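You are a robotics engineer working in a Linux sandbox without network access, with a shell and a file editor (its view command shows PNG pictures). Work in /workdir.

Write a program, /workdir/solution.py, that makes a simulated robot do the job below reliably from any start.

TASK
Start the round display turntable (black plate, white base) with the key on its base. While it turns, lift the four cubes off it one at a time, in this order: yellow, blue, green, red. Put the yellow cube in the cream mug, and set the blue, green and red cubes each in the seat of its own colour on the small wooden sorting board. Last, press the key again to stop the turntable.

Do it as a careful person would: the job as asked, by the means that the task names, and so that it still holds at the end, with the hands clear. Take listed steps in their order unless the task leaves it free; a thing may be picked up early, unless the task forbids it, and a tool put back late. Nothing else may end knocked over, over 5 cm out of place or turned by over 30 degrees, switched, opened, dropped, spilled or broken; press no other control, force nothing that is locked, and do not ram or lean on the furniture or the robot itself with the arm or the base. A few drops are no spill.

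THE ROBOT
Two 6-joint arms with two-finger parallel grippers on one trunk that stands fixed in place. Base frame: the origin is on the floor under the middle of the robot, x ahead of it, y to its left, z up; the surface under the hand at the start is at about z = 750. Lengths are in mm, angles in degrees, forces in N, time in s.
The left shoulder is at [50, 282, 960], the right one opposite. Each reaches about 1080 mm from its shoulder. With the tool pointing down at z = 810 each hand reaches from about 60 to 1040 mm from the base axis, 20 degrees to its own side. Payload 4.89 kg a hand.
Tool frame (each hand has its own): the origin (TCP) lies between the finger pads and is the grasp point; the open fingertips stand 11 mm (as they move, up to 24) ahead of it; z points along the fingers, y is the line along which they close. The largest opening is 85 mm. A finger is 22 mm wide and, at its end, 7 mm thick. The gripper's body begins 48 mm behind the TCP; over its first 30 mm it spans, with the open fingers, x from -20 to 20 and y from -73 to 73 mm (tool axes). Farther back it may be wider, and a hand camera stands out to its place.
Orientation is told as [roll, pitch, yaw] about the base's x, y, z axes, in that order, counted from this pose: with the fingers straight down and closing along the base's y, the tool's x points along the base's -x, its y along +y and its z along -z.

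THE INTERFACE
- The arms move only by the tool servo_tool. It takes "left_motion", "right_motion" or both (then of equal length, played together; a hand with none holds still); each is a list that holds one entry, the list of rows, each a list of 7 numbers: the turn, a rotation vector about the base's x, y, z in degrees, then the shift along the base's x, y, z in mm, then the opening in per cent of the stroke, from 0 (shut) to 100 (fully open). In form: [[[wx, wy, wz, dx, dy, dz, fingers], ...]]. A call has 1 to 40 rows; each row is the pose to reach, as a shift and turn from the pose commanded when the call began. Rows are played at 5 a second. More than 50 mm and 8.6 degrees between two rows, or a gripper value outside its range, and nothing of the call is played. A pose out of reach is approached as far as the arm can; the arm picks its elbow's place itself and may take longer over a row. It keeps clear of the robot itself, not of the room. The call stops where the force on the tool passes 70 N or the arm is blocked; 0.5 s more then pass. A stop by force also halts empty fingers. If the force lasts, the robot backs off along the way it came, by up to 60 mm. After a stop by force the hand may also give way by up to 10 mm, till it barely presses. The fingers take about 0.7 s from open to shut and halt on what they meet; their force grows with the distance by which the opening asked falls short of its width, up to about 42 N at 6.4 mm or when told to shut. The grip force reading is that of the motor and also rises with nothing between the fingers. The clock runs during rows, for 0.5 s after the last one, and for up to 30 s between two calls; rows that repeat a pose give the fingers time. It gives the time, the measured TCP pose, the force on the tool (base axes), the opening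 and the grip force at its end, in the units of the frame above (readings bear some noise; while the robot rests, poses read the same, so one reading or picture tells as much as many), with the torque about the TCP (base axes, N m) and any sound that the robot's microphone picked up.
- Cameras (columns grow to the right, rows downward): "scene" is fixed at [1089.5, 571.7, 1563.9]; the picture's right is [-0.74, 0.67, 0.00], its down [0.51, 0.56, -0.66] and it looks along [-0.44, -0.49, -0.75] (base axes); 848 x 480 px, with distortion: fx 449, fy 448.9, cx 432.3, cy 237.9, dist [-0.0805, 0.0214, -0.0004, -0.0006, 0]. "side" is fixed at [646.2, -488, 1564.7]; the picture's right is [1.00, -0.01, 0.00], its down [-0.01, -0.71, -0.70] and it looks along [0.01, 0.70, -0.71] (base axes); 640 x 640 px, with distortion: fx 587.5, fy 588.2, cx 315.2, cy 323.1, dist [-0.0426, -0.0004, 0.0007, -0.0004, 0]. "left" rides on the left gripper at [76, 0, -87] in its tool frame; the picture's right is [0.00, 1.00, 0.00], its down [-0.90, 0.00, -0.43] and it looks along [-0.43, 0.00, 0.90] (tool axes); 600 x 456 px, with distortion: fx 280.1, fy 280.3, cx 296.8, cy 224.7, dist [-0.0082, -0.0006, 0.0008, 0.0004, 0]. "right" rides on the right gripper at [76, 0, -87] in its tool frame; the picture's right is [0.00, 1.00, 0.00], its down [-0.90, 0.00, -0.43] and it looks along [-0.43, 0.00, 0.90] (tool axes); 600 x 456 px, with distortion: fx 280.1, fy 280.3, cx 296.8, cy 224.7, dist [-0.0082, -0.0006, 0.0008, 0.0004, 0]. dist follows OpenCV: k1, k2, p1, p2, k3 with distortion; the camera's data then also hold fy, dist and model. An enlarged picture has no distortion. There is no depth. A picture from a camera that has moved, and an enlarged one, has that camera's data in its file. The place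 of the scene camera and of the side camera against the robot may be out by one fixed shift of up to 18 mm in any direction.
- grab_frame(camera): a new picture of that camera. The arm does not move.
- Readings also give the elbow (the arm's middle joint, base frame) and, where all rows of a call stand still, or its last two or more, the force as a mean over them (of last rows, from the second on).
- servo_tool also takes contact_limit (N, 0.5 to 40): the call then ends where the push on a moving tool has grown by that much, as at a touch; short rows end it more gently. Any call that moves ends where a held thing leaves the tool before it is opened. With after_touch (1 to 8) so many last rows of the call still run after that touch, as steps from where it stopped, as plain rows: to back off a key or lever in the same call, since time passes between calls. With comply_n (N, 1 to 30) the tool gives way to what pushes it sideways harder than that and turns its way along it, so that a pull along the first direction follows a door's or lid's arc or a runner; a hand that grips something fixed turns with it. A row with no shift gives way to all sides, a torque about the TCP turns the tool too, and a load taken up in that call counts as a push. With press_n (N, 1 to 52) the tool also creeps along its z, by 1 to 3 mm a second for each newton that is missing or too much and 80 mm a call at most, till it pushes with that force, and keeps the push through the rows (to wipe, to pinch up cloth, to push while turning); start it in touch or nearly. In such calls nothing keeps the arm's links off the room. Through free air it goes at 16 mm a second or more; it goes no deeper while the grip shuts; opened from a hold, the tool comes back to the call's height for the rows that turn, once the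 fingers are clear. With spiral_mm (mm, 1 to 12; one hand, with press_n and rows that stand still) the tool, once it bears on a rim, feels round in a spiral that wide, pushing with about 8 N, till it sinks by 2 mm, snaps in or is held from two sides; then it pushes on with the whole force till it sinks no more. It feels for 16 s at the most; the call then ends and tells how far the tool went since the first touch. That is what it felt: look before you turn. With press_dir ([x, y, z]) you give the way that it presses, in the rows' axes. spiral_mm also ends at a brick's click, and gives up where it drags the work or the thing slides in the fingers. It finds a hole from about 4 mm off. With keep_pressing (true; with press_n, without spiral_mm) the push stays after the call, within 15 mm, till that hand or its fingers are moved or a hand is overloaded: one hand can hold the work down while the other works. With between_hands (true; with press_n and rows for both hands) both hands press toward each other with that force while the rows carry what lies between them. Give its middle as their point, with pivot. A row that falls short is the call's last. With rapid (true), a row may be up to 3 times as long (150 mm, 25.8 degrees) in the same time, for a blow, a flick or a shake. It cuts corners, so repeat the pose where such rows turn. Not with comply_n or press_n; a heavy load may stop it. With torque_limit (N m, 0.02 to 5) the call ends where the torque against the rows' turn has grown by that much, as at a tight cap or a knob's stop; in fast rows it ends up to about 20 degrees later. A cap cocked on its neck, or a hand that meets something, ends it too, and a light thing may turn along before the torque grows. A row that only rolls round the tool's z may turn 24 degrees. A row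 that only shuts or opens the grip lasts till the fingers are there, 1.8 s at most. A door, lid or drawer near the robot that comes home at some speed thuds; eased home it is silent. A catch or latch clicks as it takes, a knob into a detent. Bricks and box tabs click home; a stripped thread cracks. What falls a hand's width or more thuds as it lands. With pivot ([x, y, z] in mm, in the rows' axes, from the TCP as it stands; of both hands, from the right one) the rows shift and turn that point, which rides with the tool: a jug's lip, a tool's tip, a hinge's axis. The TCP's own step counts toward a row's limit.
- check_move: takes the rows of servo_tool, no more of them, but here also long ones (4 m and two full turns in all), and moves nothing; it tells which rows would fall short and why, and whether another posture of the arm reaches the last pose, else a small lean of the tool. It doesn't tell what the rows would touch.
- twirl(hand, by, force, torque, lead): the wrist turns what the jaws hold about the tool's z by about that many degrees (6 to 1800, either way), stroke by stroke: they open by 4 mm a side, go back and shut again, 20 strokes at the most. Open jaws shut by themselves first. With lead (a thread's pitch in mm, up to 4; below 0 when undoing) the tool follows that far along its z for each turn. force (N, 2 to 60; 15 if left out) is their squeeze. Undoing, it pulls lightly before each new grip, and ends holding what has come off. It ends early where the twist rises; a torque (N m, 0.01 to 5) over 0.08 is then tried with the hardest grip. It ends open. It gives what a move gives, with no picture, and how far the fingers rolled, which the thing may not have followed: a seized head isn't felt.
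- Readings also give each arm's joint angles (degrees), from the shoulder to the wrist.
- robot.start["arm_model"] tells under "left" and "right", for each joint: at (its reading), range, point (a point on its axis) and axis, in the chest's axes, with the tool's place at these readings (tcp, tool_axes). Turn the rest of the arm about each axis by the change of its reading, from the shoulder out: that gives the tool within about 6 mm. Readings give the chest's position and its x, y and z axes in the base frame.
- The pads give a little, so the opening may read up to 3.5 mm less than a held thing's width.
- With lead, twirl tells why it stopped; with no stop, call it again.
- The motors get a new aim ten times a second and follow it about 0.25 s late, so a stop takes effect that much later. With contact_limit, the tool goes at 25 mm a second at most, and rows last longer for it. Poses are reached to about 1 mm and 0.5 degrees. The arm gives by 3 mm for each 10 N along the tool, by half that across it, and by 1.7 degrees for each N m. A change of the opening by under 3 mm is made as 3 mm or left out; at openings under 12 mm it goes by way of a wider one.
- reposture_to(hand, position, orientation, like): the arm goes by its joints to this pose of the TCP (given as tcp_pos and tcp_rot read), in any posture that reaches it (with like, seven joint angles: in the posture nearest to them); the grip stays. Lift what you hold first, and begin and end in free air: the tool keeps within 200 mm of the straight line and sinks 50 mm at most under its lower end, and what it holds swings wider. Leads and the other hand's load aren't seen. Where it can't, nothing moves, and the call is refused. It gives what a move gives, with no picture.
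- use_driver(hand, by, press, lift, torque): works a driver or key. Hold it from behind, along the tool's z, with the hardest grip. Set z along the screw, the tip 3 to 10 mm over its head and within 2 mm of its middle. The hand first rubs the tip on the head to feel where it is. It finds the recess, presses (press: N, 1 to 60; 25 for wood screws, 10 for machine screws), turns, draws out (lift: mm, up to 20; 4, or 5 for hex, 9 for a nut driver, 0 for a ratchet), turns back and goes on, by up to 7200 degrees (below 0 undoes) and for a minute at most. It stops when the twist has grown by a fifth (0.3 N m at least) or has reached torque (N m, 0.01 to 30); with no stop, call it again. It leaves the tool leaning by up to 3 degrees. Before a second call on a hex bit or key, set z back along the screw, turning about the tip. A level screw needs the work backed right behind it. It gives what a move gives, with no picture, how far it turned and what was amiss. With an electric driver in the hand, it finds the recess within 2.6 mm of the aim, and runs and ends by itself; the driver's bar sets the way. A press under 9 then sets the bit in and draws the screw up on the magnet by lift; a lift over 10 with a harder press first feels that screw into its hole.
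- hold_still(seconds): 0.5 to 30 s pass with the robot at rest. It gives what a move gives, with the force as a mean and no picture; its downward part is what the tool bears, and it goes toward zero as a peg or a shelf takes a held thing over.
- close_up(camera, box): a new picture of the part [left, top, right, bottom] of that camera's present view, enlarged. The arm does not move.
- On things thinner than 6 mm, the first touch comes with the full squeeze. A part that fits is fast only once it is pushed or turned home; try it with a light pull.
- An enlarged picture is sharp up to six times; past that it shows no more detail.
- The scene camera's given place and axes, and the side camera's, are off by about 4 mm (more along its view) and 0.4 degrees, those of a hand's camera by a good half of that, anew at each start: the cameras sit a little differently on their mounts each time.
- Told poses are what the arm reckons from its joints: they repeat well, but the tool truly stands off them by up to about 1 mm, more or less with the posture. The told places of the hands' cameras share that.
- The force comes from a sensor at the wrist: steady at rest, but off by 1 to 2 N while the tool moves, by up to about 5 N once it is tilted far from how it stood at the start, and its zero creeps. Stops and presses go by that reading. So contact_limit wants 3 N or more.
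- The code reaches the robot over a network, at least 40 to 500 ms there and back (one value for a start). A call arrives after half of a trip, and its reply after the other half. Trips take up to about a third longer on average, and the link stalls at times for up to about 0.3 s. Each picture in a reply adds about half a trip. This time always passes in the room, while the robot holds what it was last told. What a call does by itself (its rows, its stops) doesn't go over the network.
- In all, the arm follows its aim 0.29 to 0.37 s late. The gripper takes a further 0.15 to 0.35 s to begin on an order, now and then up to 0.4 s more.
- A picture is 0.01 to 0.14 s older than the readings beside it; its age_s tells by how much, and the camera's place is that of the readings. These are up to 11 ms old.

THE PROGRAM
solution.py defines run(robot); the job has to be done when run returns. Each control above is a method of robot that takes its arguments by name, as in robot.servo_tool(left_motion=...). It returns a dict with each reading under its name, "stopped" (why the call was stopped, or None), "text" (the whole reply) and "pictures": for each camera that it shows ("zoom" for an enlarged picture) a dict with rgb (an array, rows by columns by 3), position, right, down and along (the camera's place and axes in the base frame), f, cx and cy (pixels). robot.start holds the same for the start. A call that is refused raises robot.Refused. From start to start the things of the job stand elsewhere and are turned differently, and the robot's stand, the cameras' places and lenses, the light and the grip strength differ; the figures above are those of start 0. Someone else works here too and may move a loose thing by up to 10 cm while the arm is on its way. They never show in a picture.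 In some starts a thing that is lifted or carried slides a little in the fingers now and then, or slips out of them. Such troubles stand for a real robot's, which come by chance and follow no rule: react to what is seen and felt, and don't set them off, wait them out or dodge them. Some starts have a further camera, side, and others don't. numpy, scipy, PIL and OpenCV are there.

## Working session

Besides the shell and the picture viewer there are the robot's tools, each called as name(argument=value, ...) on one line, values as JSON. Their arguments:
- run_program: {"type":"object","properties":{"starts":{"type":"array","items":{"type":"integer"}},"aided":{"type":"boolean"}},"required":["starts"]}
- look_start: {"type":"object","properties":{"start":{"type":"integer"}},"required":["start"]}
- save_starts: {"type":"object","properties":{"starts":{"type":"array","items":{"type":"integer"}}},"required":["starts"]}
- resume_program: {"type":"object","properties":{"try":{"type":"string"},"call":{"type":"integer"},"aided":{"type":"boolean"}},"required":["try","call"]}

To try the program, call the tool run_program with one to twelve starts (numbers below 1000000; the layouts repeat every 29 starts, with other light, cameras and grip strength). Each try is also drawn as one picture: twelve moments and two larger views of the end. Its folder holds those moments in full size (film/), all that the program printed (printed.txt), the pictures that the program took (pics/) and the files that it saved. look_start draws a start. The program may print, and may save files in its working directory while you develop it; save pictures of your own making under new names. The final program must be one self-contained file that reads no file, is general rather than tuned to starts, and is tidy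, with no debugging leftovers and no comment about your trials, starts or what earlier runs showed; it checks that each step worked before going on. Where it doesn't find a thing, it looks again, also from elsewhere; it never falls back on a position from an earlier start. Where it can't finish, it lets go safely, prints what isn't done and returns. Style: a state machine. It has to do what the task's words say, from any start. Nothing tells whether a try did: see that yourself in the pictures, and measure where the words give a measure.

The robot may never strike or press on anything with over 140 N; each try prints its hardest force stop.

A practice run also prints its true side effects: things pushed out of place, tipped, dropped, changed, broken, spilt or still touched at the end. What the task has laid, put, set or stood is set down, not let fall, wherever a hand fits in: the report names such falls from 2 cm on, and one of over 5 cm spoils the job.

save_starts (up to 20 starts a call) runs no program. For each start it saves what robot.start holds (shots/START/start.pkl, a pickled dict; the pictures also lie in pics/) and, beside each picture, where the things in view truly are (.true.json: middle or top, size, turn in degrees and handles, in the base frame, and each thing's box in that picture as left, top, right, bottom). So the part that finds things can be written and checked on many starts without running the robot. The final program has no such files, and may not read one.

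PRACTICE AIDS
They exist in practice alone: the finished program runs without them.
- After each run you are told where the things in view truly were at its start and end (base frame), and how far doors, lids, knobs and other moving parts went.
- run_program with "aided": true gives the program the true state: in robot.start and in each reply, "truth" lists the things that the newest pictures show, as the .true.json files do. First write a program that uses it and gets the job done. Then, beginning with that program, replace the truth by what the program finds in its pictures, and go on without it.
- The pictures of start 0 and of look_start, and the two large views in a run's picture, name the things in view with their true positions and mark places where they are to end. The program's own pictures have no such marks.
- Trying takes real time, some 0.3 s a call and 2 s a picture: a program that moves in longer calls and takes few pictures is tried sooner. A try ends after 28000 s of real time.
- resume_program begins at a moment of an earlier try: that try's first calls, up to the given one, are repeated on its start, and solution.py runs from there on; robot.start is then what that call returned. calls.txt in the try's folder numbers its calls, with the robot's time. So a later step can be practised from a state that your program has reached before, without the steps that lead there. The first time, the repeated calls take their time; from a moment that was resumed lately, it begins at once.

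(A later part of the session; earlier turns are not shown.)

View /workdir/runs/007_start0/film.png

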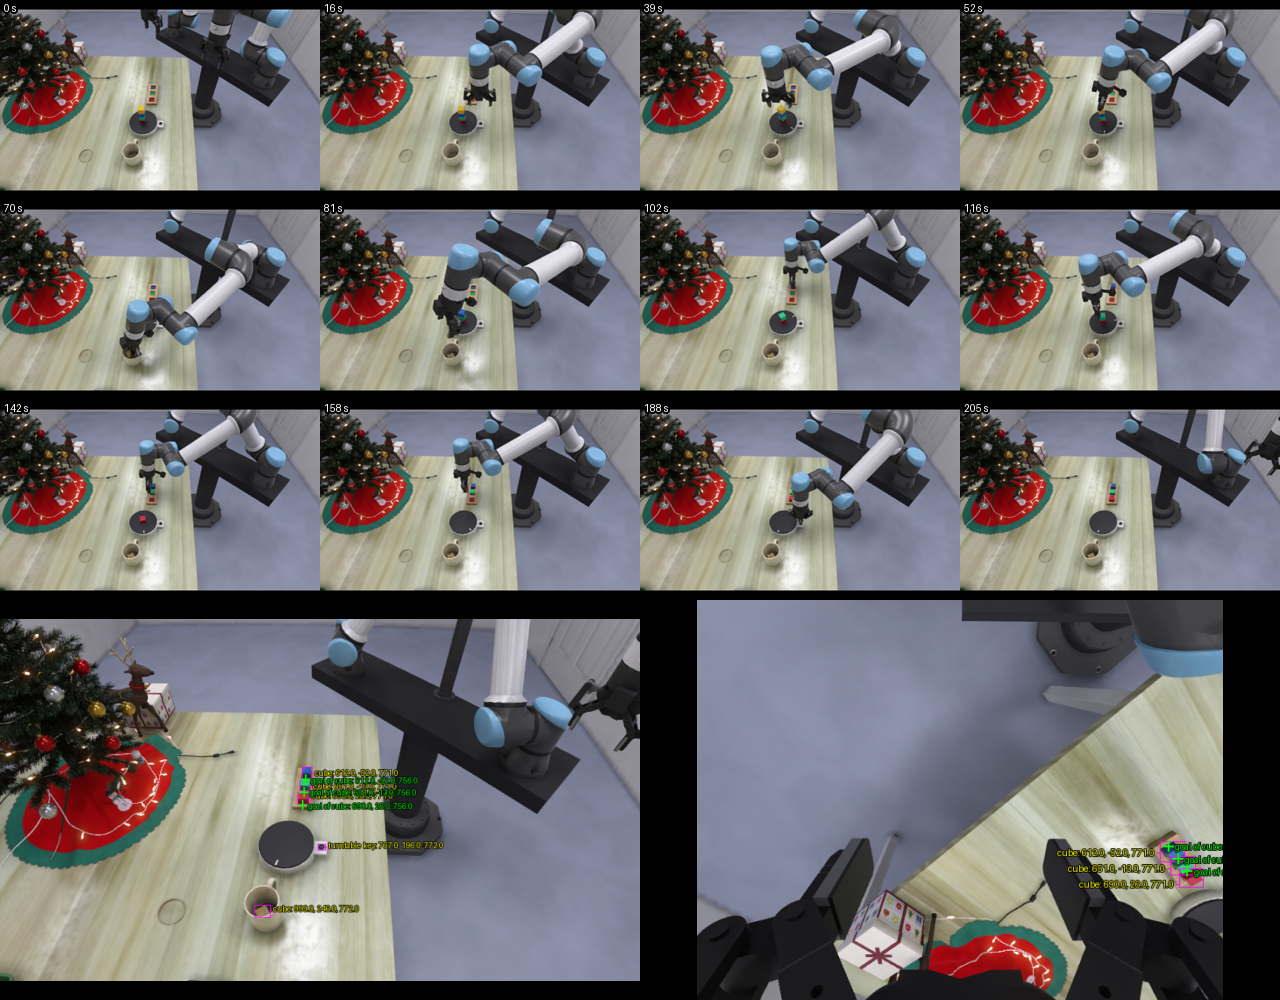

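```bash
cd /workdir/runs/007_start0; cut -c1-220 trace.txt
```

```text
0 start  0.0 left [498.9, 255.3, 1089.5] [-0.1, 0.0, 0.1] F [0.0, 0.0, 0.0] gap 85.3  []
1 servo_tool start/press_key/find_key_below/park:yellow 8.7 left [498.9, 255.3, 1089.5] [-0.1, 0.0, 0.1] F [0.0, -0.1, 0.0] gap 85.3  []
        > turntable ([830.1, 115.5, 787.0], 0.0, 0.78)
        > mug ([982.1, 236.7, 845.0], 0.0, 0.98)
        > blue seat ([599.9, -66.8, 756.0], 45.0, 1.0)
        > green seat ([648.6, -22.1, 756.0], 45.3, 1.0)
        > red seat ([678.5, 11.8, 756.0], 45.5, 1.0)
        > speed 0.0
2 servo_tool start/press_key/find_key_below:yellow 12.1 left [843.4, 110.1, 946.2] [-0.2, 0.1, -21.7] F [0.3, -0.1, 0.5] gap 85.3  []
3 grab_frame start/press_key/find_key_below:yellow
4 servo_tool start/press_key/find_key_below:yellow 15.8 left [768.1, 195.9, 946.4] [-0.1, 0.2, 44.8] F [1.0, -0.4, -0.1] gap 85.3  []
        > turntable ([835.1, 127.9, 787.0], 0.0, 0.82)
        > key ([767.4, 195.7, 774.0], 135.0, 0.99)
5 grab_frame start/press_key/find_key_below:yellow
6 servo_tool start/press_key:yellow 19.0 left [768.2, 195.8, 946.3] [-0.1, 0.1, 44.7] F [0.7, -0.6, 0.0] gap 0.0  []
        > turntable ([834.6, 128.7, 787.0], 0.0, 0.76)
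        > key ([767.7, 196.4, 774.0], 134.6, 0.99)
7 servo_tool start/press_key:yellow 20.3 left [766.8, 196.9, 946.2] [-0.1, 0.1, 44.7] F [0.6, -0.2, 0.2] gap 0.0  []
8 servo_tool start/press_key/feel:yellow 26.7 left [767.2, 196.8, 807.3] [0.0, 0.2, 44.7] F [0.1, -0.2, 1.0] gap 0.0  []
9 servo_tool start/press_key:yellow 30.9 left [767.0, 197.4, 815.7] [-0.1, 0.1, 44.7] F [0.1, -0.5, -0.5] gap 0.0  ['a touch in row 12; it went on from row 15', 'heard: click']
10 servo_tool start/press_key:yellow 33.1 left [766.7, 197.1, 946.3] [0.0, 0.0, 45.1] F [0.3, -0.2, 0.1] gap 0.0  []
11 servo_tool start/press_key:yellow 35.5 left [766.7, 197.1, 946.3] [0.0, 0.0, 45.1] F [0.1, 0.0, 0.2] gap 84.8  []
12 servo_tool start/watch_plate:yellow 37.4 left [844.9, 139.0, 945.7] [0.1, 0.0, 45.1] F [-0.2, -0.1, 0.2] gap 84.8  []
13 hold_still start/watch_plate:yellow 38.6 left [844.8, 139.0, 945.9] [0.1, 0.0, 45.1] F [-0.1, 0.1, 0.2] gap 84.8  []
14 grab_frame start/watch_plate:yellow
15 hold_still start/watch_plate:yellow 40.0 left [844.8, 139.0, 945.8] [0.1, 0.0, 45.1] F [-0.2, 0.1, 0.5] gap 84.8  []
16 hold_still start/watch_plate:yellow 41.5 left [844.8, 139.0, 945.8] [0.1, 0.0, 45.1] F [-0.2, -0.1, 0.3] gap 84.8  []
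        > turntable ([835.4, 128.6, 787.0], 0.0, 0.79)
17 grab_frame start/watch_plate:yellow
18 hold_still start/watch_plate:yellow 43.0 left [844.8, 139.0, 945.8] [0.1, 0.0, 45.1] F [-0.2, 0.2, 0.3] gap 84.8  []
19 servo_tool pick:yellow 46.9 left [834.3, 129.3, 967.0] [-0.1, -15.3, -30.0] F [0.0, 0.2, -0.1] gap 84.8  []
        > yellow cube ([835.4, 128.6, 892.0], 0.0, 0.0)
        > speed 23.74
20 hold_still pick:yellow 48.1 left [834.3, 129.3, 966.8] [-0.2, -15.3, -29.9] F [0.1, -0.2, -0.1] gap 84.8  []
21 grab_frame pick:yellow
22 hold_still pick:yellow 49.5 left [834.3, 129.3, 966.9] [-0.2, -15.3, -29.9] F [-0.1, 0.0, -0.2] gap 84.8  []
23 servo_tool pick/take:yellow 51.9 left [831.2, 132.2, 948.0] [0.0, -15.0, -45.5] F [0.1, -0.1, 0.3] gap 56.1  []
        > turntable ([835.4, 127.9, 787.0], 0.0, 0.87)
        > yellow cube ([835.4, 128.1, 892.0], 58.8, 1.0)
24 servo_tool pick/take/feel:yellow 53.2 left [831.4, 132.2, 940.0] [0.0, -15.0, -45.5] F [-0.1, -0.2, 0.4] gap 56.1  []
25 servo_tool pick/take:yellow 58.3 left [829.6, 126.8, 944.3] [-0.1, -15.0, 6.8] F [-0.9, 0.3, -0.7] gap 30.0  []
26 servo_tool place:yellow 60.5 left [986.0, 235.6, 952.5] [0.2, -14.9, -11.1] F [-0.7, 0.2, -0.1] gap 30.0  []
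        > held ([0.1, -0.0, 23.1], 15.0)
27 grab_frame place:yellow
28 servo_tool place/put_in_mug:yellow 64.0 left [993.4, 247.8, 897.0] [0.2, -15.0, -10.6] F [-0.7, 0.5, 0.2] gap 30.0  []
        > mug ([991.7, 248.3, 845.0], 0.0, 0.98)
        > held ([-0.2, 0.0, 22.8], 15.0)
29 servo_tool place/put_in_mug/feel:yellow 69.9 left [993.7, 247.7, 829.9] [0.2, -14.9, -10.6] F [-0.8, 1.1, 1.2] gap 30.0 stopped in row 26 (left hand): the force on the tool changed by as much as was asked; the command
30 servo_tool place/put_in_mug:yellow 71.2 left [993.3, 247.7, 836.0] [0.2, -14.9, -10.6] F [-0.8, 0.3, -0.3] gap 30.0  []
31 servo_tool place/put_in_mug:yellow 73.0 left [993.3, 247.7, 836.0] [0.2, -14.9, -10.6] F [-0.9, 0.3, -0.1] gap 35.7  []
        > held None
32 servo_tool place/put_in_mug:yellow 75.1 left [993.5, 247.5, 901.2] [0.2, -14.9, -10.6] F [-0.7, 0.4, -0.2] gap 35.7  []
33 servo_tool check:yellow 77.2 left [979.9, 250.9, 1047.3] [0.1, -21.0, -10.5] F [-1.1, 0.4, -0.1] gap 35.7  []
        > yellow cube ([991.7, 248.3, 765.0], 0.0, 0.0)
34 grab_frame check:yellow
35 servo_tool pick:blue 81.0 left [980.0, 250.8, 1047.3] [0.0, -21.2, -10.5] F [-1.3, 0.3, 0.2] gap 84.8  []
        > mug ([992.9, 248.1, 845.0], 0.0, 0.98)
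        > blue cube ([835.4, 127.9, 862.0], 0.0, 0.0)
36 servo_tool pick:blue 83.4 left [850.5, 118.9, 934.4] [-0.1, -0.1, -29.8] F [0.2, 0.4, 0.4] gap 84.8  []
37 hold_still pick:blue 84.6 left [850.5, 119.0, 934.4] [-0.1, -0.1, -29.7] F [0.3, 0.4, 0.6] gap 84.8  []
38 grab_frame pick:blue
39 hold_still pick:blue 86.1 left [850.5, 119.0, 934.3] [-0.1, -0.1, -29.7] F [0.1, 0.2, 0.4] gap 84.8  []
40 servo_tool pick/take:blue 88.9 left [834.8, 127.7, 916.1] [-0.2, -0.1, -44.1] F [0.3, 0.0, 0.6] gap 54.8  []
        > turntable ([835.1, 128.0, 787.0], 0.0, 0.98)
        > blue cube ([834.9, 128.1, 862.0], 35.3, 0.87)
        > speed 24.01
41 servo_tool pick/take/feel:blue 90.1 left [834.8, 127.8, 908.1] [-0.2, -0.1, -44.1] F [0.1, 0.3, 0.6] gap 54.8  []
42 servo_tool pick/take:blue 95.6 left [835.3, 128.1, 912.9] [0.1, -0.1, 9.0] F [0.0, 0.0, -0.3] gap 30.0  []
43 servo_tool place:blue 98.8 left [622.7, -88.8, 858.8] [0.0, -0.1, -44.9] F [0.2, 0.1, 0.6] gap 30.0  []
        > held ([0.0, 0.0, 21.0], 0.0)
44 grab_frame place:blue
45 servo_tool place/put_in_seat:blue 101.6 left [612.5, -52.2, 809.1] [0.0, -0.1, -44.8] F [0.2, 0.1, 0.5] gap 30.0  []
        > blue seat ([612.6, -52.2, 756.0], 45.0, 1.0)
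        > held ([-0.1, 0.1, 21.1], 0.0)
46 servo_tool place/put_in_seat/feel:blue 104.8 left [612.5, -52.2, 791.4] [0.0, -0.1, -44.8] F [0.3, -0.1, 1.5] gap 30.0 stopped in row 12 (left hand): the force on the tool changed by as much as was asked; the commande
47 servo_tool place/put_in_seat:blue 106.8 left [612.5, -52.2, 791.4] [0.0, -0.1, -44.8] F [0.3, -0.4, 0.7] gap 42.8  []
        > held None
48 servo_tool place/put_in_seat:blue 108.5 left [612.1, -51.9, 826.0] [0.0, -0.1, -44.8] F [0.4, 0.2, -0.4] gap 42.8  []
49 servo_tool check:blue 109.7 left [621.5, -60.4, 826.4] [0.0, -0.1, -44.8] F [0.0, 0.7, 0.4] gap 42.8  []
        > blue cube ([612.6, -52.2, 765.0], 45.0, 0.0)
50 grab_frame check:blue
51 servo_tool pick:green 112.3 left [621.5, -60.4, 826.7] [0.0, 0.3, -44.8] F [-0.3, 0.4, 0.3] gap 85.3  []
        > green cube ([835.1, 128.0, 832.0], 0.0, 0.0)
52 servo_tool pick:green 115.6 left [850.6, 118.8, 904.3] [-0.1, 0.3, -30.2] F [-0.3, 0.0, 0.4] gap 84.8  []
53 hold_still pick:green 116.7 left [850.5, 118.7, 904.4] [0.0, 0.3, -30.3] F [-0.3, -0.2, 0.3] gap 85.3  []
54 grab_frame pick:green
55 hold_still pick:green 118.2 left [850.5, 118.7, 904.4] [0.0, 0.3, -30.3] F [-0.2, -0.2, 0.5] gap 85.3  []
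56 servo_tool pick/take:green 120.4 left [835.6, 128.2, 886.2] [-0.1, -0.1, -43.0] F [-0.2, 0.1, 0.6] gap 55.2  []
        > turntable ([835.3, 128.2, 787.0], 0.0, 0.98)
        > green cube ([835.2, 128.4, 832.0], -3.7, 0.91)
        > speed 24.02
57 servo_tool pick/take/feel:green 121.6 left [835.0, 128.1, 878.4] [-0.1, -0.1, -42.9] F [0.3, -0.2, 0.6] gap 54.8  []
58 servo_tool pick/take:green 125.7 left [835.2, 127.6, 883.2] [0.1, 0.1, 9.7] F [0.3, 0.1, -0.3] gap 30.0  []
59 servo_tool place:green 128.5 left [671.4, -44.5, 858.8] [-0.1, -0.1, -45.0] F [0.3, 0.0, 0.5] gap 30.0  []
        > held ([0.0, 0.0, 21.0], 0.0)
60 grab_frame place:green
61 servo_tool place/put_in_seat:green 131.2 left [651.2, -13.1, 809.3] [0.3, 0.1, -44.9] F [0.2, -0.2, 0.7] gap 30.0  []
        > green seat ([651.4, -13.6, 756.0], 45.2, 0.93)
        > held ([-0.2, -0.1, 21.4], 0.0)
62 servo_tool place/put_in_seat/feel:green 134.2 left [650.9, -13.4, 791.8] [0.3, 0.1, -45.0] F [0.1, 0.0, 1.8] gap 30.0 stopped in row 11 (left hand): the force on the tool changed by as much as was asked; the commanded
63 servo_tool place/put_in_seat:green 136.3 left [650.9, -13.4, 791.8] [0.3, 0.1, -44.9] F [0.0, -0.2, 0.6] gap 42.8  []
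        > held None
64 servo_tool place/put_in_seat:green 137.9 left [651.2, -13.3, 826.6] [0.3, 0.1, -44.9] F [-0.1, -0.1, 0.2] gap 42.8  []
65 servo_tool check:green 139.2 left [659.8, -22.5, 826.6] [-0.2, 0.1, -44.9] F [-0.4, 0.3, 0.2] gap 42.8  []
        > green cube ([651.4, -13.6, 765.0], 45.2, 0.0)
66 grab_frame check:green
67 servo_tool pick:red 141.8 left [660.6, -23.0, 826.7] [-0.2, 0.0, -44.9] F [-0.4, -0.5, 0.2] gap 84.8  []
        > red cube ([835.3, 128.2, 802.0], 0.0, 0.0)
68 servo_tool pick:red 144.5 left [850.9, 120.0, 874.2] [-0.1, 0.2, -30.0] F [-0.1, -0.1, 0.5] gap 84.8  []
69 hold_still pick:red 145.7 left [850.8, 119.8, 874.4] [0.0, 0.1, -30.0] F [-0.2, 0.1, 0.4] gap 84.8  []
70 grab_frame pick:red
71 hold_still pick:red 147.1 left [850.8, 119.8, 874.4] [0.0, 0.1, -30.0] F [0.0, 0.1, 0.5] gap 84.8  []
72 servo_tool pick/take:red 149.5 left [834.6, 127.7, 856.2] [-0.1, -0.4, -44.6] F [0.5, -0.1, 0.9] gap 54.8  []
        > turntable ([835.3, 128.2, 787.0], 0.0, 0.97)
        > red cube ([835.7, 128.4, 802.0], 59.7, 0.96)
        > speed 24.0
73 servo_tool pick/take/feel:red 150.8 left [835.1, 128.2, 848.2] [-0.1, -0.3, -44.6] F [0.1, 0.1, 1.0] gap 54.8  []
74 servo_tool pick/take:red 155.7 left [834.8, 127.8, 853.6] [-0.1, 0.2, 7.7] F [0.3, -0.3, 0.0] gap 30.0  []
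75 servo_tool place:red 158.2 left [702.0, -10.6, 859.1] [0.0, 0.2, -44.4] F [0.6, 0.1, -0.1] gap 30.0  []
        > held ([0.0, 0.0, 21.0], 0.0)
76 grab_frame place:red
77 servo_tool place/put_in_seat:red 161.0 left [690.4, 25.8, 809.0] [0.0, 0.2, -44.8] F [0.3, 0.1, 0.5] gap 30.0  []
        > red seat ([690.3, 25.7, 756.0], 45.0, 1.0)
        > held ([-0.2, 0.1, 21.0], 0.0)
78 servo_tool place/put_in_seat/feel:red 164.0 left [690.6, 25.6, 791.3] [0.0, 0.2, -44.8] F [0.2, 0.0, 1.5] gap 30.0 stopped in row 12 (left hand): the force on the tool changed by as much as was asked; the commanded po
79 servo_tool place/put_in_seat:red 166.1 left [690.6, 25.6, 791.4] [0.0, 0.2, -44.8] F [0.3, 0.0, 0.9] gap 42.8  []
        > held None
80 servo_tool place/put_in_seat:red 167.7 left [690.3, 25.6, 826.0] [0.0, 0.1, -44.8] F [0.2, 0.0, 0.2] gap 42.8  []
81 servo_tool check:red 169.0 left [698.3, 17.0, 826.4] [0.0, -0.3, -44.8] F [0.3, 0.5, 0.6] gap 42.8  []
        > red cube ([690.3, 25.7, 765.0], 45.0, 0.0)
82 grab_frame check:red
83 servo_tool stop/press_key/find_key_below 171.7 left [698.3, 17.1, 826.6] [0.0, -0.4, -44.8] F [0.3, 0.4, 0.6] gap 84.8  []
84 servo_tool stop/press_key/find_key_below 175.2 left [768.0, 197.0, 884.3] [-0.2, 0.1, 44.4] F [0.0, -0.1, 0.4] gap 84.8  []
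85 grab_frame stop/press_key/find_key_below
86 servo_tool stop/press_key 178.4 left [768.0, 196.7, 884.2] [-0.2, 0.1, 44.3] F [0.1, -0.2, 0.3] gap 0.0  []
        > turntable ([835.1, 128.6, 787.0], 0.0, 0.75)
        > key ([767.4, 196.3, 774.0], 135.0, 0.99)
87 servo_tool stop/press_key 179.6 left [766.4, 196.6, 884.2] [-0.2, 0.1, 44.3] F [0.1, -0.2, 0.6] gap 0.0  []
88 servo_tool stop/press_key/feel 183.7 left [767.0, 196.8, 807.2] [-0.1, 0.1, 44.3] F [0.0, 0.0, 0.6] gap 0.0  []
89 servo_tool stop/press_key 187.8 left [766.8, 197.3, 815.7] [-0.2, 0.0, 44.3] F [0.0, 0.0, 0.5] gap 0.0  ['a touch in row 12; it went on from row 15', 'heard: click']
90 servo_tool stop/press_key 189.4 left [766.2, 196.6, 884.4] [0.2, 0.0, 44.3] F [0.3, -0.5, 0.1] gap 0.0  []
91 servo_tool stop/press_key 192.1 left [766.1, 196.5, 884.4] [0.2, 0.0, 44.3] F [0.2, -0.1, 0.2] gap 85.3  []
92 servo_tool stop/watch_plate 193.7 left [855.3, 148.8, 889.3] [0.3, 0.0, 44.3] F [0.2, -0.1, 0.4] gap 85.3  []
93 hold_still stop/watch_plate 194.9 left [855.3, 148.9, 889.3] [0.2, 0.0, 44.3] F [0.2, 0.0, 0.2] gap 85.3  []
        > speed 0.0
94 grab_frame stop/watch_plate
95 hold_still stop/watch_plate 196.4 left [855.3, 148.9, 889.3] [0.2, 0.0, 44.3] F [-0.1, 0.2, 0.5] gap 85.3  []
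96 hold_still stop/watch_plate 197.7 left [855.3, 148.9, 889.3] [0.2, 0.0, 44.3] F [0.1, -0.2, 0.2] gap 85.3  []
        > turntable ([835.5, 128.4, 787.0], 0.0, 0.97)
97 grab_frame stop/watch_plate
98 hold_still stop/watch_plate 199.2 left [855.3, 149.0, 889.3] [0.2, 0.0, 44.3] F [0.1, 0.0, 0.2] gap 85.3  []
99 servo_tool stop/park 205.2 left [330.3, 559.0, 1149.9] [0.2, -0.1, 0.3] F [0.1, -0.2, 0.5] gap 85.3  []
        > turntable ([835.5, 128.5, 787.0], 0.0, 0.97)
```

run_program(starts=[1,2,3,4,5,6,7,8,9,10,11,12])

```text
start 1: the program ran to its end; ended at 202 s after 99 calls; force stops 0; side effects: none; picture: runs/008_start1/film.png
truly, at the start (base frame, mm): turntable key middle [781.0, 209.0, 772.0], slid to -0.0 (shut 0.0, open 2.0); cube middle [849.0, 141.0, 892.0], turned -135.0 degrees; cocoa mug top [1027.0, 330.0, 757.0], turned -80.0 degrees; cube middle [849.0, 141.0, 862.0], turned -135.0 degrees; blue seat of the sorting board top [626.0, -39.0, 756.0], turned -135.0 degrees; cube middle [849.0, 141.0, 832.0], turned -135.0 degrees; green seat of the sorting board top [665.0, 0.0, 756.0], turned -135.0 degrees; cube middle [849.0, 141.0, 802.0], turned -135.0 degrees; red seat of the sorting board top [704.0, 39.0, 756.0], turned -135.0 degrees; sorting board middle [665.0, 0.0, 758.0], turned -135.0 degrees; barrel plug middle [765.0, -295.0, 755.0], turned 63.0 degrees
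truly, at the end (base frame, mm): turntable key middle [781.0, 209.0, 772.0], slid to -0.0 (shut 0.0, open 2.0); cube middle [1033.0, 329.0, 772.0], turned -179.0 degrees; cocoa mug top [1027.0, 330.0, 757.0], turned -80.0 degrees; cube middle [626.0, -39.0, 771.0], turned -45.0 degrees; blue seat of the sorting board top [626.0, -39.0, 756.0], turned -135.0 degrees; cube middle [665.0, 0.0, 771.0], turned -45.0 degrees; green seat of the sorting board top [665.0, 0.0, 756.0], turned -135.0 degrees; cube middle [703.0, 39.0, 771.0], turned -45.0 degrees; red seat of the sorting board top [704.0, 39.0, 756.0], turned -135.0 degrees
truly, parts that move: turntable key slides from 0 (shut) to 2 (open) mm: -0 at the start, -0 to -0 on the way, -0 at the end; turntable plate turns from 0 (shut) to 360 (open) degrees: 0 at the start, 0 to 3719.7 on the way, 3719.7 at the end; read key slides from 0 (shut) to 2 (open) mm: -0 at the start, -0 to -0 on the way, -0 at the end
The yellow cube is in the mug.
The blue cube is in the blue seat.
The green cube is in the green seat.
The red cube is in the red seat.
The job is done.

start 2: the program ran to its end; ended at 227 s after 99 calls; force stops 0; side effects: none; picture: runs/008_start2/film.png
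truly, at the start (base frame, mm): turntable key middle [622.0, 156.0, 772.0], slid to -0.0 (shut 0.0, open 2.0); cube middle [690.0, 88.0, 892.0], turned -135.0 degrees; cocoa mug top [959.0, 78.0, 757.0], turned -125.0 degrees; cube middle [690.0, 88.0, 862.0], turned -135.0 degrees; blue seat of the sorting board top [467.0, -93.0, 756.0], turned -135.0 degrees; cube middle [690.0, 88.0, 832.0], turned -135.0 degrees; green seat of the sorting board top [506.0, -54.0, 756.0], turned -135.0 degrees; cube middle [690.0, 88.0, 802.0], turned -135.0 degrees; red seat of the sorting board top [545.0, -15.0, 756.0], turned -135.0 degrees; sorting board middle [506.0, -54.0, 758.0], turned -135.0 degrees; turntable plate middle [690.0, 88.0, 784.0], turned to 0.0 degrees (shut 0.0, open 360.0); display turntable middle [679.0, 99.0, 765.0], turned -135.0 degrees
truly, at the end (base frame, mm): turntable key middle [622.0, 156.0, 772.0], slid to -0.0 (shut 0.0, open 2.0); cube middle [949.0, 80.0, 772.0], turned -109.0 degrees; cocoa mug top [959.0, 78.0, 757.0], turned -125.0 degrees; cube middle [467.0, -92.0, 771.0], turned 135.0 degrees; blue seat of the sorting board top [467.0, -93.0, 756.0], turned -135.0 degrees; cube middle [506.0, -53.0, 771.0], turned -135.0 degrees; green seat of the sorting board top [506.0, -54.0, 756.0], turned -135.0 degrees; cube middle [545.0, -15.0, 771.0], turned -45.0 degrees; red seat of the sorting board top [545.0, -15.0, 756.0], turned -135.0 degrees
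truly, parts that move: turntable key slides from 0 (shut) to 2 (open) mm: -0 at the start, -0 to -0 on the way, -0 at the end; turntable plate turns from 0 (shut) to 360 (open) degrees: 0 at the start, 0 to 4194.4 on the way, 4194.4 at the end; read key slides from 0 (shut) to 2 (open) mm: -0 at the start, -0 to -0 on the way, -0 at the end
The yellow cube is in the mug.
The blue cube is in the blue seat.
The green cube is in the green seat.
The red cube is in the red seat.
The job is done.

start 3: the program ran to its end; ended at 205 s after 99 calls; force stops 0; side effects: none; picture: runs/008_start3/film.png
truly, at the start (base frame, mm): turntable key middle [551.0, -20.0, 772.0], slid to -0.0 (shut 0.0, open 2.0); cube middle [619.0, -88.0, 892.0], turned -135.0 degrees; cocoa mug top [812.0, -67.0, 757.0], turned 119.0 degrees; cube middle [619.0, -88.0, 862.0], turned -135.0 degrees; blue seat of the sorting board top [396.0, -269.0, 756.0], turned -135.0 degrees; cube middle [619.0, -88.0, 832.0], turned -135.0 degrees; green seat of the sorting board top [435.0, -230.0, 756.0], turned -135.0 degrees; cube middle [619.0, -88.0, 802.0], turned -135.0 degrees; red seat of the sorting board top [474.0, -191.0, 756.0], turned -135.0 degrees; barrel plug middle [730.0, -331.0, 755.0], turned 63.0 degrees; sorting board middle [435.0, -230.0, 758.0], turned -135.0 degrees; turntable plate middle [619.0, -88.0, 784.0], turned to 0.0 degrees (shut 0.0, open 360.0); ferrite bead middle [785.0, -353.0, 756.0], turned 65.0 degrees; display turntable middle [607.0, -77.0, 765.0], turned -135.0 degrees; bauble middle [974.0, -412.0, 1032.0], turned -105.0 degrees
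truly, at the end (base frame, mm): turntable key middle [551.0, -20.0, 772.0], slid to -0.0 (shut 0.0, open 2.0); cube middle [806.0, -73.0, 772.0], turned 117.0 degrees; cube middle [396.0, -269.0, 771.0], turned -45.0 degrees; blue seat of the sorting board top [396.0, -269.0, 756.0], turned -135.0 degrees; cube middle [434.0, -230.0, 771.0], turned 46.0 degrees; green seat of the sorting board top [435.0, -230.0, 756.0], turned -135.0 degrees; cube middle [474.0, -191.0, 771.0], turned 45.0 degrees; red seat of the sorting board top [474.0, -191.0, 756.0], turned -135.0 degrees
truly, parts that move: turntable key slides from 0 (shut) to 2 (open) mm: -0 at the start, -0 to -0 on the way, -0 at the end; turntable plate turns from 0 (shut) to 360 (open) degrees: 0 at the start, 0 to 3771 on the way, 3771 at the end; read key slides from 0 (shut) to 2 (open) mm: -0 at the start, -0 to -0 on the way, -0 at the end
The yellow cube is in the mug.
The blue cube is in the blue seat.
The green cube is in the green seat.
The red cube is in the red seat.
The job is done.

start 4: the program ran to its end; ended at 219 s after 130 calls; force stops 0; side effects: none; picture: runs/008_start4/film.png
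truly, at the start (base frame, mm): turntable key middle [728.0, -21.0, 772.0], slid to -0.0 (shut 0.0, open 2.0); cube middle [795.0, -88.0, 892.0], turned -135.0 degrees; cocoa mug top [1021.0, -18.0, 757.0], turned 107.0 degrees; cube middle [795.0, -88.0, 862.0], turned -135.0 degrees; blue seat of the sorting board top [573.0, -269.0, 756.0], turned -135.0 degrees; cube middle [795.0, -88.0, 832.0], turned -135.0 degrees; green seat of the sorting board top [612.0, -230.0, 756.0], turned -135.0 degrees; cube middle [795.0, -88.0, 802.0], turned -135.0 degrees; red seat of the sorting board top [651.0, -191.0, 756.0], turned -135.0 degrees; bauble middle [974.0, -483.0, 1032.0], turned -105.0 degrees; barrel plug middle [730.0, -402.0, 755.0], turned 63.0 degrees; ferrite bead middle [785.0, -423.0, 756.0], turned 65.0 degrees; bauble middle [1029.0, -476.0, 1188.0], turned -112.0 degrees; sorting board middle [612.0, -230.0, 758.0], turned -135.0 degrees; bauble middle [1051.0, -400.0, 1110.0], turned -137.0 degrees; bauble middle [1062.0, -359.0, 1032.0], turned -146.0 degrees
truly, at the end (base frame, mm): turntable key middle [728.0, -21.0, 772.0], slid to -0.0 (shut 0.0, open 2.0); cube middle [796.0, -88.0, 892.0], turned -90.0 degrees; cocoa mug top [1021.0, -18.0, 757.0], turned 107.0 degrees; cube middle [796.0, -88.0, 862.0], turned -90.0 degrees; blue seat of the sorting board top [573.0, -269.0, 756.0], turned -135.0 degrees; cube middle [795.0, -88.0, 832.0], turned -90.0 degrees; green seat of the sorting board top [612.0, -230.0, 756.0], turned -135.0 degrees; cube middle [795.0, -88.0, 802.0], turned -90.0 degrees; red seat of the sorting board top [651.0, -191.0, 756.0], turned -135.0 degrees
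truly, parts that move: turntable key slides from 0 (shut) to 2 (open) mm: -0 at the start, -0 to -0 on the way, -0 at the end; turntable plate turns from 0 (shut) to 360 (open) degrees: -0 at the start, -0 to 4004.8 on the way, 4004.8 at the end
PICK: the turntable is not where it was expected
PICK: the turntable is not where it was expected
PICK: the turntable is not where it was expected
PICK: the turntable is not where it was expected
PICK: the turntable is not where it was expected
PICK: the turntable is not where it was expected
PICK: the turntable is not where it was expected
PICK: the turntable is not where it was expected
PICK: the turntable is not where it was expected
PICK: the turntable is not where it was expected
PICK: the turntable is not where it was expected
PICK: the turntable is not where it was expected
PICK does not succeed.
Not done: placing the yellow cube, placing the blue cube, placing the green cube, placing the red cube.

start 5: the program ran to its end; ended at 193 s after 131 calls; force stops 0; side effects: none; picture: runs/008_start5/film.png
truly, at the start (base frame, mm): turntable key middle [805.0, 163.0, 772.0], slid to -0.0 (shut 0.0, open 2.0); cube middle [873.0, 95.0, 892.0], turned -135.0 degrees; cocoa mug top [1083.0, 202.0, 757.0], turned 102.0 degrees; cube middle [873.0, 95.0, 862.0], turned -135.0 degrees; blue seat of the sorting board top [650.0, -85.0, 756.0], turned -135.0 degrees; cube middle [873.0, 95.0, 832.0], turned -135.0 degrees; green seat of the sorting board top [689.0, -47.0, 756.0], turned -135.0 degrees; cube middle [873.0, 95.0, 802.0], turned -135.0 degrees; red seat of the sorting board top [728.0, -8.0, 756.0], turned -135.0 degrees; sorting board middle [689.0, -47.0, 758.0], turned -135.0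 degrees
truly, at the end (base frame, mm): turntable key middle [805.0, 163.0, 772.0], slid to -0.0 (shut 0.0, open 2.0); cube middle [873.0, 95.0, 892.0], turned -10.0 degrees; cocoa mug top [1083.0, 202.0, 757.0], turned 102.0 degrees; cube middle [873.0, 95.0, 862.0], turned -10.0 degrees; blue seat of the sorting board top [650.0, -85.0, 756.0], turned -135.0 degrees; cube middle [873.0, 95.0, 832.0], turned -10.0 degrees; green seat of the sorting board top [689.0, -47.0, 756.0], turned -135.0 degrees; cube middle [873.0, 95.0, 802.0], turned -10.0 degrees; red seat of the sorting board top [728.0, -8.0, 756.0], turned -135.0 degrees
truly, parts that move: turntable key slides from 0 (shut) to 2 (open) mm: -0 at the start, -0 to -0 on the way, -0 at the end; turntable plate turns from 0 (shut) to 360 (open) degrees: -0 at the start, -0 to 3365.5 on the way, 3365.5 at the end; read key slides from 0 (shut) to 2 (open) mm: -0 at the start, -0 to -0 on the way, -0 at the end
SURVEY: the turntable is not where it was expected
PICK: the turntable is not where it was expected
PICK: the turntable is not where it was expected
PICK: the turntable is not where it was expected
PICK: the turntable is not where it was expected
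PICK: the turntable is not where it was expected
PICK: the turntable is not where it was expected
PICK: the turntable is not where it was expected
PICK: the turntable is not where it was expected
PICK: the turntable is not where it was expected
PICK: the turntable is not where it was expected
PICK: the turntable is not where it was expected
PICK: the turntable is not where it was expected
SEARCH does not succeed.
Not done: placing the yellow cube, placing the blue cube, placing the green cube, placing the red cube.

start 6: the program ran to its end; ended at 215 s after 99 calls; force stops 0; side effects: none; picture: runs/008_start6/film.png
truly, at the start (base frame, mm): turntable key middle [583.0, -130.0, 772.0], slid to -0.0 (shut 0.0, open 2.0); cube middle [651.0, -198.0, 892.0], turned -135.0 degrees; cube middle [651.0, -198.0, 862.0], turned -135.0 degrees; blue seat of the sorting board top [428.0, -378.0, 756.0], turned -135.0 degrees; cube middle [651.0, -198.0, 832.0], turned -135.0 degrees; green seat of the sorting board top [467.0, -339.0, 756.0], turned -135.0 degrees; cube middle [651.0, -198.0, 802.0], turned -135.0 degrees; red seat of the sorting board top [506.0, -300.0, 756.0], turned -135.0 degrees; turntable plate middle [651.0, -198.0, 784.0], turned to 0.0 degrees (shut 0.0, open 360.0); display turntable middle [639.0, -187.0, 765.0], turned -135.0 degrees; sorting board middle [467.0, -339.0, 758.0], turned -135.0 degrees; barrel plug middle [765.0, -437.0, 755.0], turned 63.0 degrees
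truly, at the end (base frame, mm): turntable key middle [583.0, -130.0, 772.0], slid to -0.0 (shut 0.0, open 2.0); cube middle [846.0, -252.0, 772.0], turned -168.0 degrees; cube middle [428.0, -378.0, 771.0], turned 45.0 degrees; blue seat of the sorting board top [428.0, -378.0, 756.0], turned -135.0 degrees; cube middle [467.0, -340.0, 771.0], turned 135.0 degrees; green seat of the sorting board top [467.0, -339.0, 756.0], turned -135.0 degrees; cube middle [506.0, -301.0, 771.0], turned -136.0 degrees; red seat of the sorting board top [506.0, -300.0, 756.0], turned -135.0 degrees
truly, parts that move: turntable key slides from 0 (shut) to 2 (open) mm: -0 at the start, -0 to -0 on the way, -0 at the end; turntable plate turns from 0 (shut) to 360 (open) degrees: 0 at the start, 0 to 3967.8 on the way, 3967.8 at the end; read key slides from 0 (shut) to 2 (open) mm: -0 at the start, -0 to -0 on the way, -0 at the end
The yellow cube is in the mug.
The blue cube is in the blue seat.
The green cube is in the green seat.
The red cube is in the red seat.
The job is done.

start 7: the program ran to its end; ended at 208 s after 105 calls; force stops 0; side effects: none; picture: runs/008_start7/film.png
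truly, at the start (base frame, mm): turntable key middle [757.0, 21.0, 772.0], slid to -0.0 (shut 0.0, open 2.0); cube middle [825.0, -47.0, 892.0], turned -135.0 degrees; cube middle [825.0, -47.0, 862.0], turned -135.0 degrees; blue seat of the sorting board top [602.0, -228.0, 756.0], turned -135.0 degrees; cube middle [825.0, -47.0, 832.0], turned -135.0 degrees; green seat of the sorting board top [641.0, -189.0, 756.0], turned -135.0 degrees; cube middle [825.0, -47.0, 802.0], turned -135.0 degrees; red seat of the sorting board top [680.0, -150.0, 756.0], turned -135.0 degrees; sorting board middle [641.0, -189.0, 758.0], turned -135.0 degrees; mug middle [972.0, 180.0, 797.0], turned 70.0 degrees
truly, at the end (base frame, mm): turntable key middle [757.0, 21.0, 772.0], slid to -0.0 (shut 0.0, open 2.0); cube middle [973.0, 160.0, 772.0], turned -16.0 degrees; cocoa mug top [966.0, 163.0, 757.0], turned 70.0 degrees; cube middle [603.0, -228.0, 771.0], turned 135.0 degrees; blue seat of the sorting board top [603.0, -228.0, 756.0], turned -135.0 degrees; cube middle [642.0, -189.0, 771.0], turned 135.0 degrees; green seat of the sorting board top [641.0, -189.0, 756.0], turned -135.0 degrees; cube middle [681.0, -149.0, 771.0], turned 135.0 degrees; red seat of the sorting board top [680.0, -150.0, 756.0], turned -135.0 degrees; turntable plate middle [825.0, -47.0, 784.0], turned to 3885.3 degrees (shut 0.0, open 360.0); display turntable middle [814.0, -36.0, 765.0], turned -135.0 degrees; mug middle [972.0, 180.0, 797.0], turned 70.0 degrees; sorting board middle [641.0, -189.0, 758.0], turned -135.0 degrees; barrel plug middle [765.0, -366.0, 755.0], turned 63.0 degrees; ferrite bead middle [820.0, -388.0, 756.0], turned 65.0 degrees; bauble middle [1097.0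, -324.0, 1032.0], turned -146.0 degrees
truly, parts that move: turntable key slides from 0 (shut) to 2 (open) mm: -0 at the start, -0 to -0 on the way, -0 at the end; turntable plate turns from 0 (shut) to 360 (open) degrees: -0 at the start, -0 to 3885.3 on the way, 3885.3 at the end; read key slides from 0 (shut) to 2 (open) mm: -0 at the start, -0 to -0 on the way, -0 at the end
SURVEY: the turntable is not where it was expected
The yellow cube is in the mug.
The blue cube is in the blue seat.
The green cube is in the green seat.
The red cube is in the red seat.
The job is done.

start 8: the program ran to its end; ended at 201 s after 104 calls; force stops 0; side effects: none; picture: runs/008_start8/film.png
truly, at the start (base frame, mm): turntable key middle [624.0, -88.0, 772.0], slid to -0.0 (shut 0.0, open 2.0); cube middle [692.0, -156.0, 892.0], turned -135.0 degrees; cocoa mug top [942.0, -144.0, 757.0], turned -141.0 degrees; cube middle [692.0, -156.0, 862.0], turned -135.0 degrees; blue seat of the sorting board top [470.0, -336.0, 756.0], turned -135.0 degrees; cube middle [692.0, -156.0, 832.0], turned -135.0 degrees; green seat of the sorting board top [508.0, -298.0, 756.0], turned -135.0 degrees; cube middle [692.0, -156.0, 802.0], turned -135.0 degrees; red seat of the sorting board top [547.0, -259.0, 756.0], turned -135.0 degrees; sorting board middle [508.0, -298.0, 758.0], turned -135.0 degrees; turntable plate middle [692.0, -156.0, 784.0], turned to 0.0 degrees (shut 0.0, open 360.0); display turntable middle [681.0, -145.0, 765.0], turned -135.0 degrees; barrel plug middle [800.0, -401.0, 755.0], turned 63.0 degrees
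truly, at the end (base frame, mm): turntable key middle [624.0, -88.0, 772.0], slid to -0.0 (shut 0.0, open 2.0); cube middle [946.0, -143.0, 772.0], turned 105.0 degrees; cocoa mug top [942.0, -144.0, 757.0], turned -141.0 degrees; cube middle [470.0, -337.0, 771.0], turned -45.0 degrees; blue seat of the sorting board top [470.0, -336.0, 756.0], turned -135.0 degrees; cube middle [508.0, -298.0, 771.0], turned -44.0 degrees; green seat of the sorting board top [508.0, -298.0, 756.0], turned -135.0 degrees; cube middle [546.0, -259.0, 771.0], turned -45.0 degrees; red seat of the sorting board top [547.0, -259.0, 756.0], turned -135.0 degrees
truly, parts that move: turntable key slides from 0 (shut) to 2 (open) mm: -0 at the start, -0 to -0 on the way, -0 at the end; turntable plate turns from 0 (shut) to 360 (open) degrees: 0 at the start, 0 to 3641 on the way, 3641 at the end; read key slides from 0 (shut) to 2 (open) mm: -0 at the start, -0 to -0 on the way, -0 at the end
SURVEY: the turntable is not where it was expected
The yellow cube is in the mug.
The blue cube is in the blue seat.
The green cube is in the green seat.
The red cube is in the red seat.
The job is done.

start 9: the program ran to its end; ended at 218 s after 99 calls; force stops 0; side effects: none; picture: runs/008_start9/film.png
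truly, at the start (base frame, mm): turntable key middle [743.0, 31.0, 772.0], slid to -0.0 (shut 0.0, open 2.0); cube middle [811.0, -37.0, 892.0], turned -135.0 degrees; cube middle [811.0, -37.0, 862.0], turned -135.0 degrees; blue seat of the sorting board top [588.0, -218.0, 756.0], turned -135.0 degrees; cube middle [811.0, -37.0, 832.0], turned -135.0 degrees; green seat of the sorting board top [627.0, -179.0, 756.0], turned -135.0 degrees; cube middle [811.0, -37.0, 802.0], turned -135.0 degrees; red seat of the sorting board top [666.0, -140.0, 756.0], turned -135.0 degrees; sorting board middle [627.0, -179.0, 758.0], turned -135.0 degrees
truly, at the end (base frame, mm): turntable key middle [743.0, 31.0, 772.0], slid to -0.0 (shut 0.0, open 2.0); cube middle [998.0, 19.0, 772.0], turned -155.0 degrees; cube middle [589.0, -218.0, 771.0], turned 45.0 degrees; blue seat of the sorting board top [588.0, -218.0, 756.0], turned -135.0 degrees; cube middle [627.0, -179.0, 771.0], turned 135.0 degrees; green seat of the sorting board top [627.0, -179.0, 756.0], turned -135.0 degrees; cube middle [666.0, -141.0, 771.0], turned -135.0 degrees; red seat of the sorting board top [666.0, -140.0, 756.0], turned -135.0 degrees
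truly, parts that move: turntable key slides from 0 (shut) to 2 (open) mm: -0 at the start, -0 to -0 on the way, -0 at the end; turntable plate turns from 0 (shut) to 360 (open) degrees: 0 at the start, 0 to 4008.1 on the way, 4008.1 at the end; read key slides from 0 (shut) to 2 (open) mm: -0 at the start, -0 to -0 on the way, -0 at the end
The yellow cube is in the mug.
The blue cube is in the blue seat.
The green cube is in the green seat.
The red cube is in the red seat.
The job is done.

start 10: the program ran to its end; ended at 232 s after 107 calls; force stops 0; side effects: none; picture: runs/008_start10/film.png
truly, at the start (base frame, mm): turntable key middle [585.0, 14.0, 772.0], slid to -0.0 (shut 0.0, open 2.0); cube middle [653.0, -54.0, 892.0], turned -135.0 degrees; cocoa mug top [931.0, 39.0, 757.0], turned -54.0 degrees; cube middle [653.0, -54.0, 862.0], turned -135.0 degrees; blue seat of the sorting board top [430.0, -235.0, 756.0], turned -135.0 degrees; cube middle [653.0, -54.0, 832.0], turned -135.0 degrees; green seat of the sorting board top [469.0, -196.0, 756.0], turned -135.0 degrees; cube middle [653.0, -54.0, 802.0], turned -135.0 degrees; red seat of the sorting board top [508.0, -157.0, 756.0], turned -135.0 degrees; barrel plug middle [765.0, -295.0, 755.0], turned 63.0 degrees; ferrite bead middle [820.0, -317.0, 756.0], turned 65.0 degrees; sorting board middle [469.0, -196.0, 758.0], turned -135.0 degrees; bauble middle [1009.0, -377.0, 1032.0], turned -105.0 degrees; turntable plate middle [653.0, -54.0, 784.0], turned to 0.0 degrees (shut 0.0, open 360.0); display turntable middle [641.0, -43.0, 765.0], turned -135.0 degrees; bauble middle [1064.0, -370.0, 1188.0], turned -112.0 degrees
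truly, at the end (base frame, mm): turntable key middle [585.0, 14.0, 772.0], slid to -0.0 (shut 0.0, open 2.0); cube middle [935.0, 40.0, 772.0], turned 119.0 degrees; cocoa mug top [931.0, 39.0, 757.0], turned -54.0 degrees; cube middle [430.0, -235.0, 771.0], turned 45.0 degrees; blue seat of the sorting board top [430.0, -235.0, 756.0], turned -135.0 degrees; cube middle [470.0, -196.0, 771.0], turned 135.0 degrees; green seat of the sorting board top [469.0, -196.0, 756.0], turned -135.0 degrees; cube middle [508.0, -157.0, 771.0], turned -135.0 degrees; red seat of the sorting board top [508.0, -157.0, 756.0], turned -135.0 degrees
truly, parts that move: turntable key slides from 0 (shut) to 2 (open) mm: -0 at the start, -0 to -0 on the way, -0 at the end; turntable plate turns from 0 (shut) to 360 (open) degrees: 0 at the start, 0 to 4368.7 on the way, 4368.7 at the end; read key slides from 0 (shut) to 2 (open) mm: -0 at the start, -0 to -0 on the way, -0 at the end
PICK: the turntable is not where it was expected
The yellow cube is in the mug.
The blue cube is in the blue seat.
The green cube is in the green seat.
The red cube is in the red seat.
The job is done.

start 11: the program ran to its end; ended at 223 s after 104 calls; force stops 0; side effects: none; picture: runs/008_start11/film.png
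truly, at the start (base frame, mm): turntable key middle [815.0, 173.0, 772.0], slid to -0.0 (shut 0.0, open 2.0); cube middle [883.0, 105.0, 892.0], turned -135.0 degrees; cocoa mug top [1013.0, 194.0, 757.0], turned 29.0 degrees; cube middle [883.0, 105.0, 862.0], turned -135.0 degrees; blue seat of the sorting board top [660.0, -75.0, 756.0], turned -135.0 degrees; cube middle [883.0, 105.0, 832.0], turned -135.0 degrees; green seat of the sorting board top [699.0, -36.0, 756.0], turned -135.0 degrees; cube middle [883.0, 105.0, 802.0], turned -135.0 degrees; red seat of the sorting board top [738.0, 3.0, 756.0], turned -135.0 degrees; sorting board middle [699.0, -36.0, 758.0], turned -135.0 degrees
truly, at the end (base frame, mm): turntable key middle [815.0, 173.0, 772.0], slid to -0.0 (shut 0.0, open 2.0); cube middle [1021.0, 193.0, 772.0], turned -102.0 degrees; cocoa mug top [1013.0, 194.0, 757.0], turned 29.0 degrees; cube middle [660.0, -75.0, 771.0], turned 44.0 degrees; blue seat of the sorting board top [660.0, -75.0, 756.0], turned -135.0 degrees; cube middle [699.0, -36.0, 771.0], turned 134.0 degrees; green seat of the sorting board top [699.0, -36.0, 756.0], turned -135.0 degrees; cube middle [738.0, 3.0, 771.0], turned -135.0 degrees; red seat of the sorting board top [738.0, 3.0, 756.0], turned -135.0 degrees; turntable plate middle [883.0, 105.0, 784.0], turned to 4074.7 degrees (shut 0.0, open 360.0); display turntable middle [872.0, 117.0, 765.0], turned -135.0 degrees; mug middle [1029.0, 203.0, 797.0], turned 29.0 degrees; sorting board middle [699.0, -36.0, 758.0], turned -135.0 degrees; read key middle [1251.0, 320.0, 776.0], slid to -0.0 (shut 0.0, open 2.0)
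truly, parts that move: turntable key slides from 0 (shut) to 2 (open) mm: -0 at the start, -0 to -0 on the way, -0 at the end; turntable plate turns from 0 (shut) to 360 (open) degrees: 0 at the start, 0 to 4074.7 on the way, 4074.7 at the end; read key slides from 0 (shut) to 2 (open) mm: -0 at the start, -0 to -0 on the way, -0 at the end
SURVEY: the turntable is not where it was expected
The yellow cube is in the mug.
The blue cube is in the blue seat.
The green cube is in the green seat.
The red cube is in the red seat.
The job is done.

start 12: the program ran to its end; ended at 231 s after 104 calls; force stops 0; side effects: none; picture: runs/008_start12/film.png
truly, at the start (base frame, mm): turntable key middle [542.0, -30.0, 772.0], slid to -0.0 (shut 0.0, open 2.0); cube middle [610.0, -97.0, 892.0], turned -135.0 degrees; cube middle [610.0, -97.0, 862.0], turned -135.0 degrees; blue seat of the sorting board top [387.0, -278.0, 756.0], turned -135.0 degrees; cube middle [610.0, -97.0, 832.0], turned -135.0 degrees; green seat of the sorting board top [426.0, -239.0, 756.0], turned -135.0 degrees; cube middle [610.0, -97.0, 802.0], turned -135.0 degrees; red seat of the sorting board top [465.0, -200.0, 756.0], turned -135.0 degrees; turntable plate middle [610.0, -97.0, 784.0], turned to 0.0 degrees (shut 0.0, open 360.0); display turntable middle [598.0, -86.0, 765.0], turned -135.0 degrees; sorting board middle [426.0, -239.0, 758.0], turned -135.0 degrees; barrel plug middle [730.0, -331.0, 755.0], turned 63.0 degrees
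truly, at the end (base frame, mm): turntable key middle [542.0, -30.0, 772.0], slid to -0.0 (shut 0.0, open 2.0); cube middle [835.0, -153.0, 772.0], turned -162.0 degrees; cube middle [387.0, -278.0, 771.0], turned 134.0 degrees; blue seat of the sorting board top [387.0, -278.0, 756.0], turned -135.0 degrees; cube middle [426.0, -239.0, 771.0], turned -135.0 degrees; green seat of the sorting board top [426.0, -239.0, 756.0], turned -135.0 degrees; cube middle [464.0, -200.0, 771.0], turned -45.0 degrees; red seat of the sorting board top [465.0, -200.0, 756.0], turned -135.0 degrees
truly, parts that move: turntable key slides from 0 (shut) to 2 (open) mm: -0 at the start, -0 to -0 on the way, -0 at the end; turntable plate turns from 0 (shut) to 360 (open) degrees: 0 at the start, 0 to 4127.2 on the way, 4127.2 at the end; read key slides from 0 (shut) to 2 (open) mm: -0 at the start, -0 to -0 on the way, -0 at the end
SURVEY: the turntable is not where it was expected
The yellow cube is in the mug.
The blue cube is in the blue seat.
The green cube is in the green seat.
The red cube is in the red seat.
The job is done.
```

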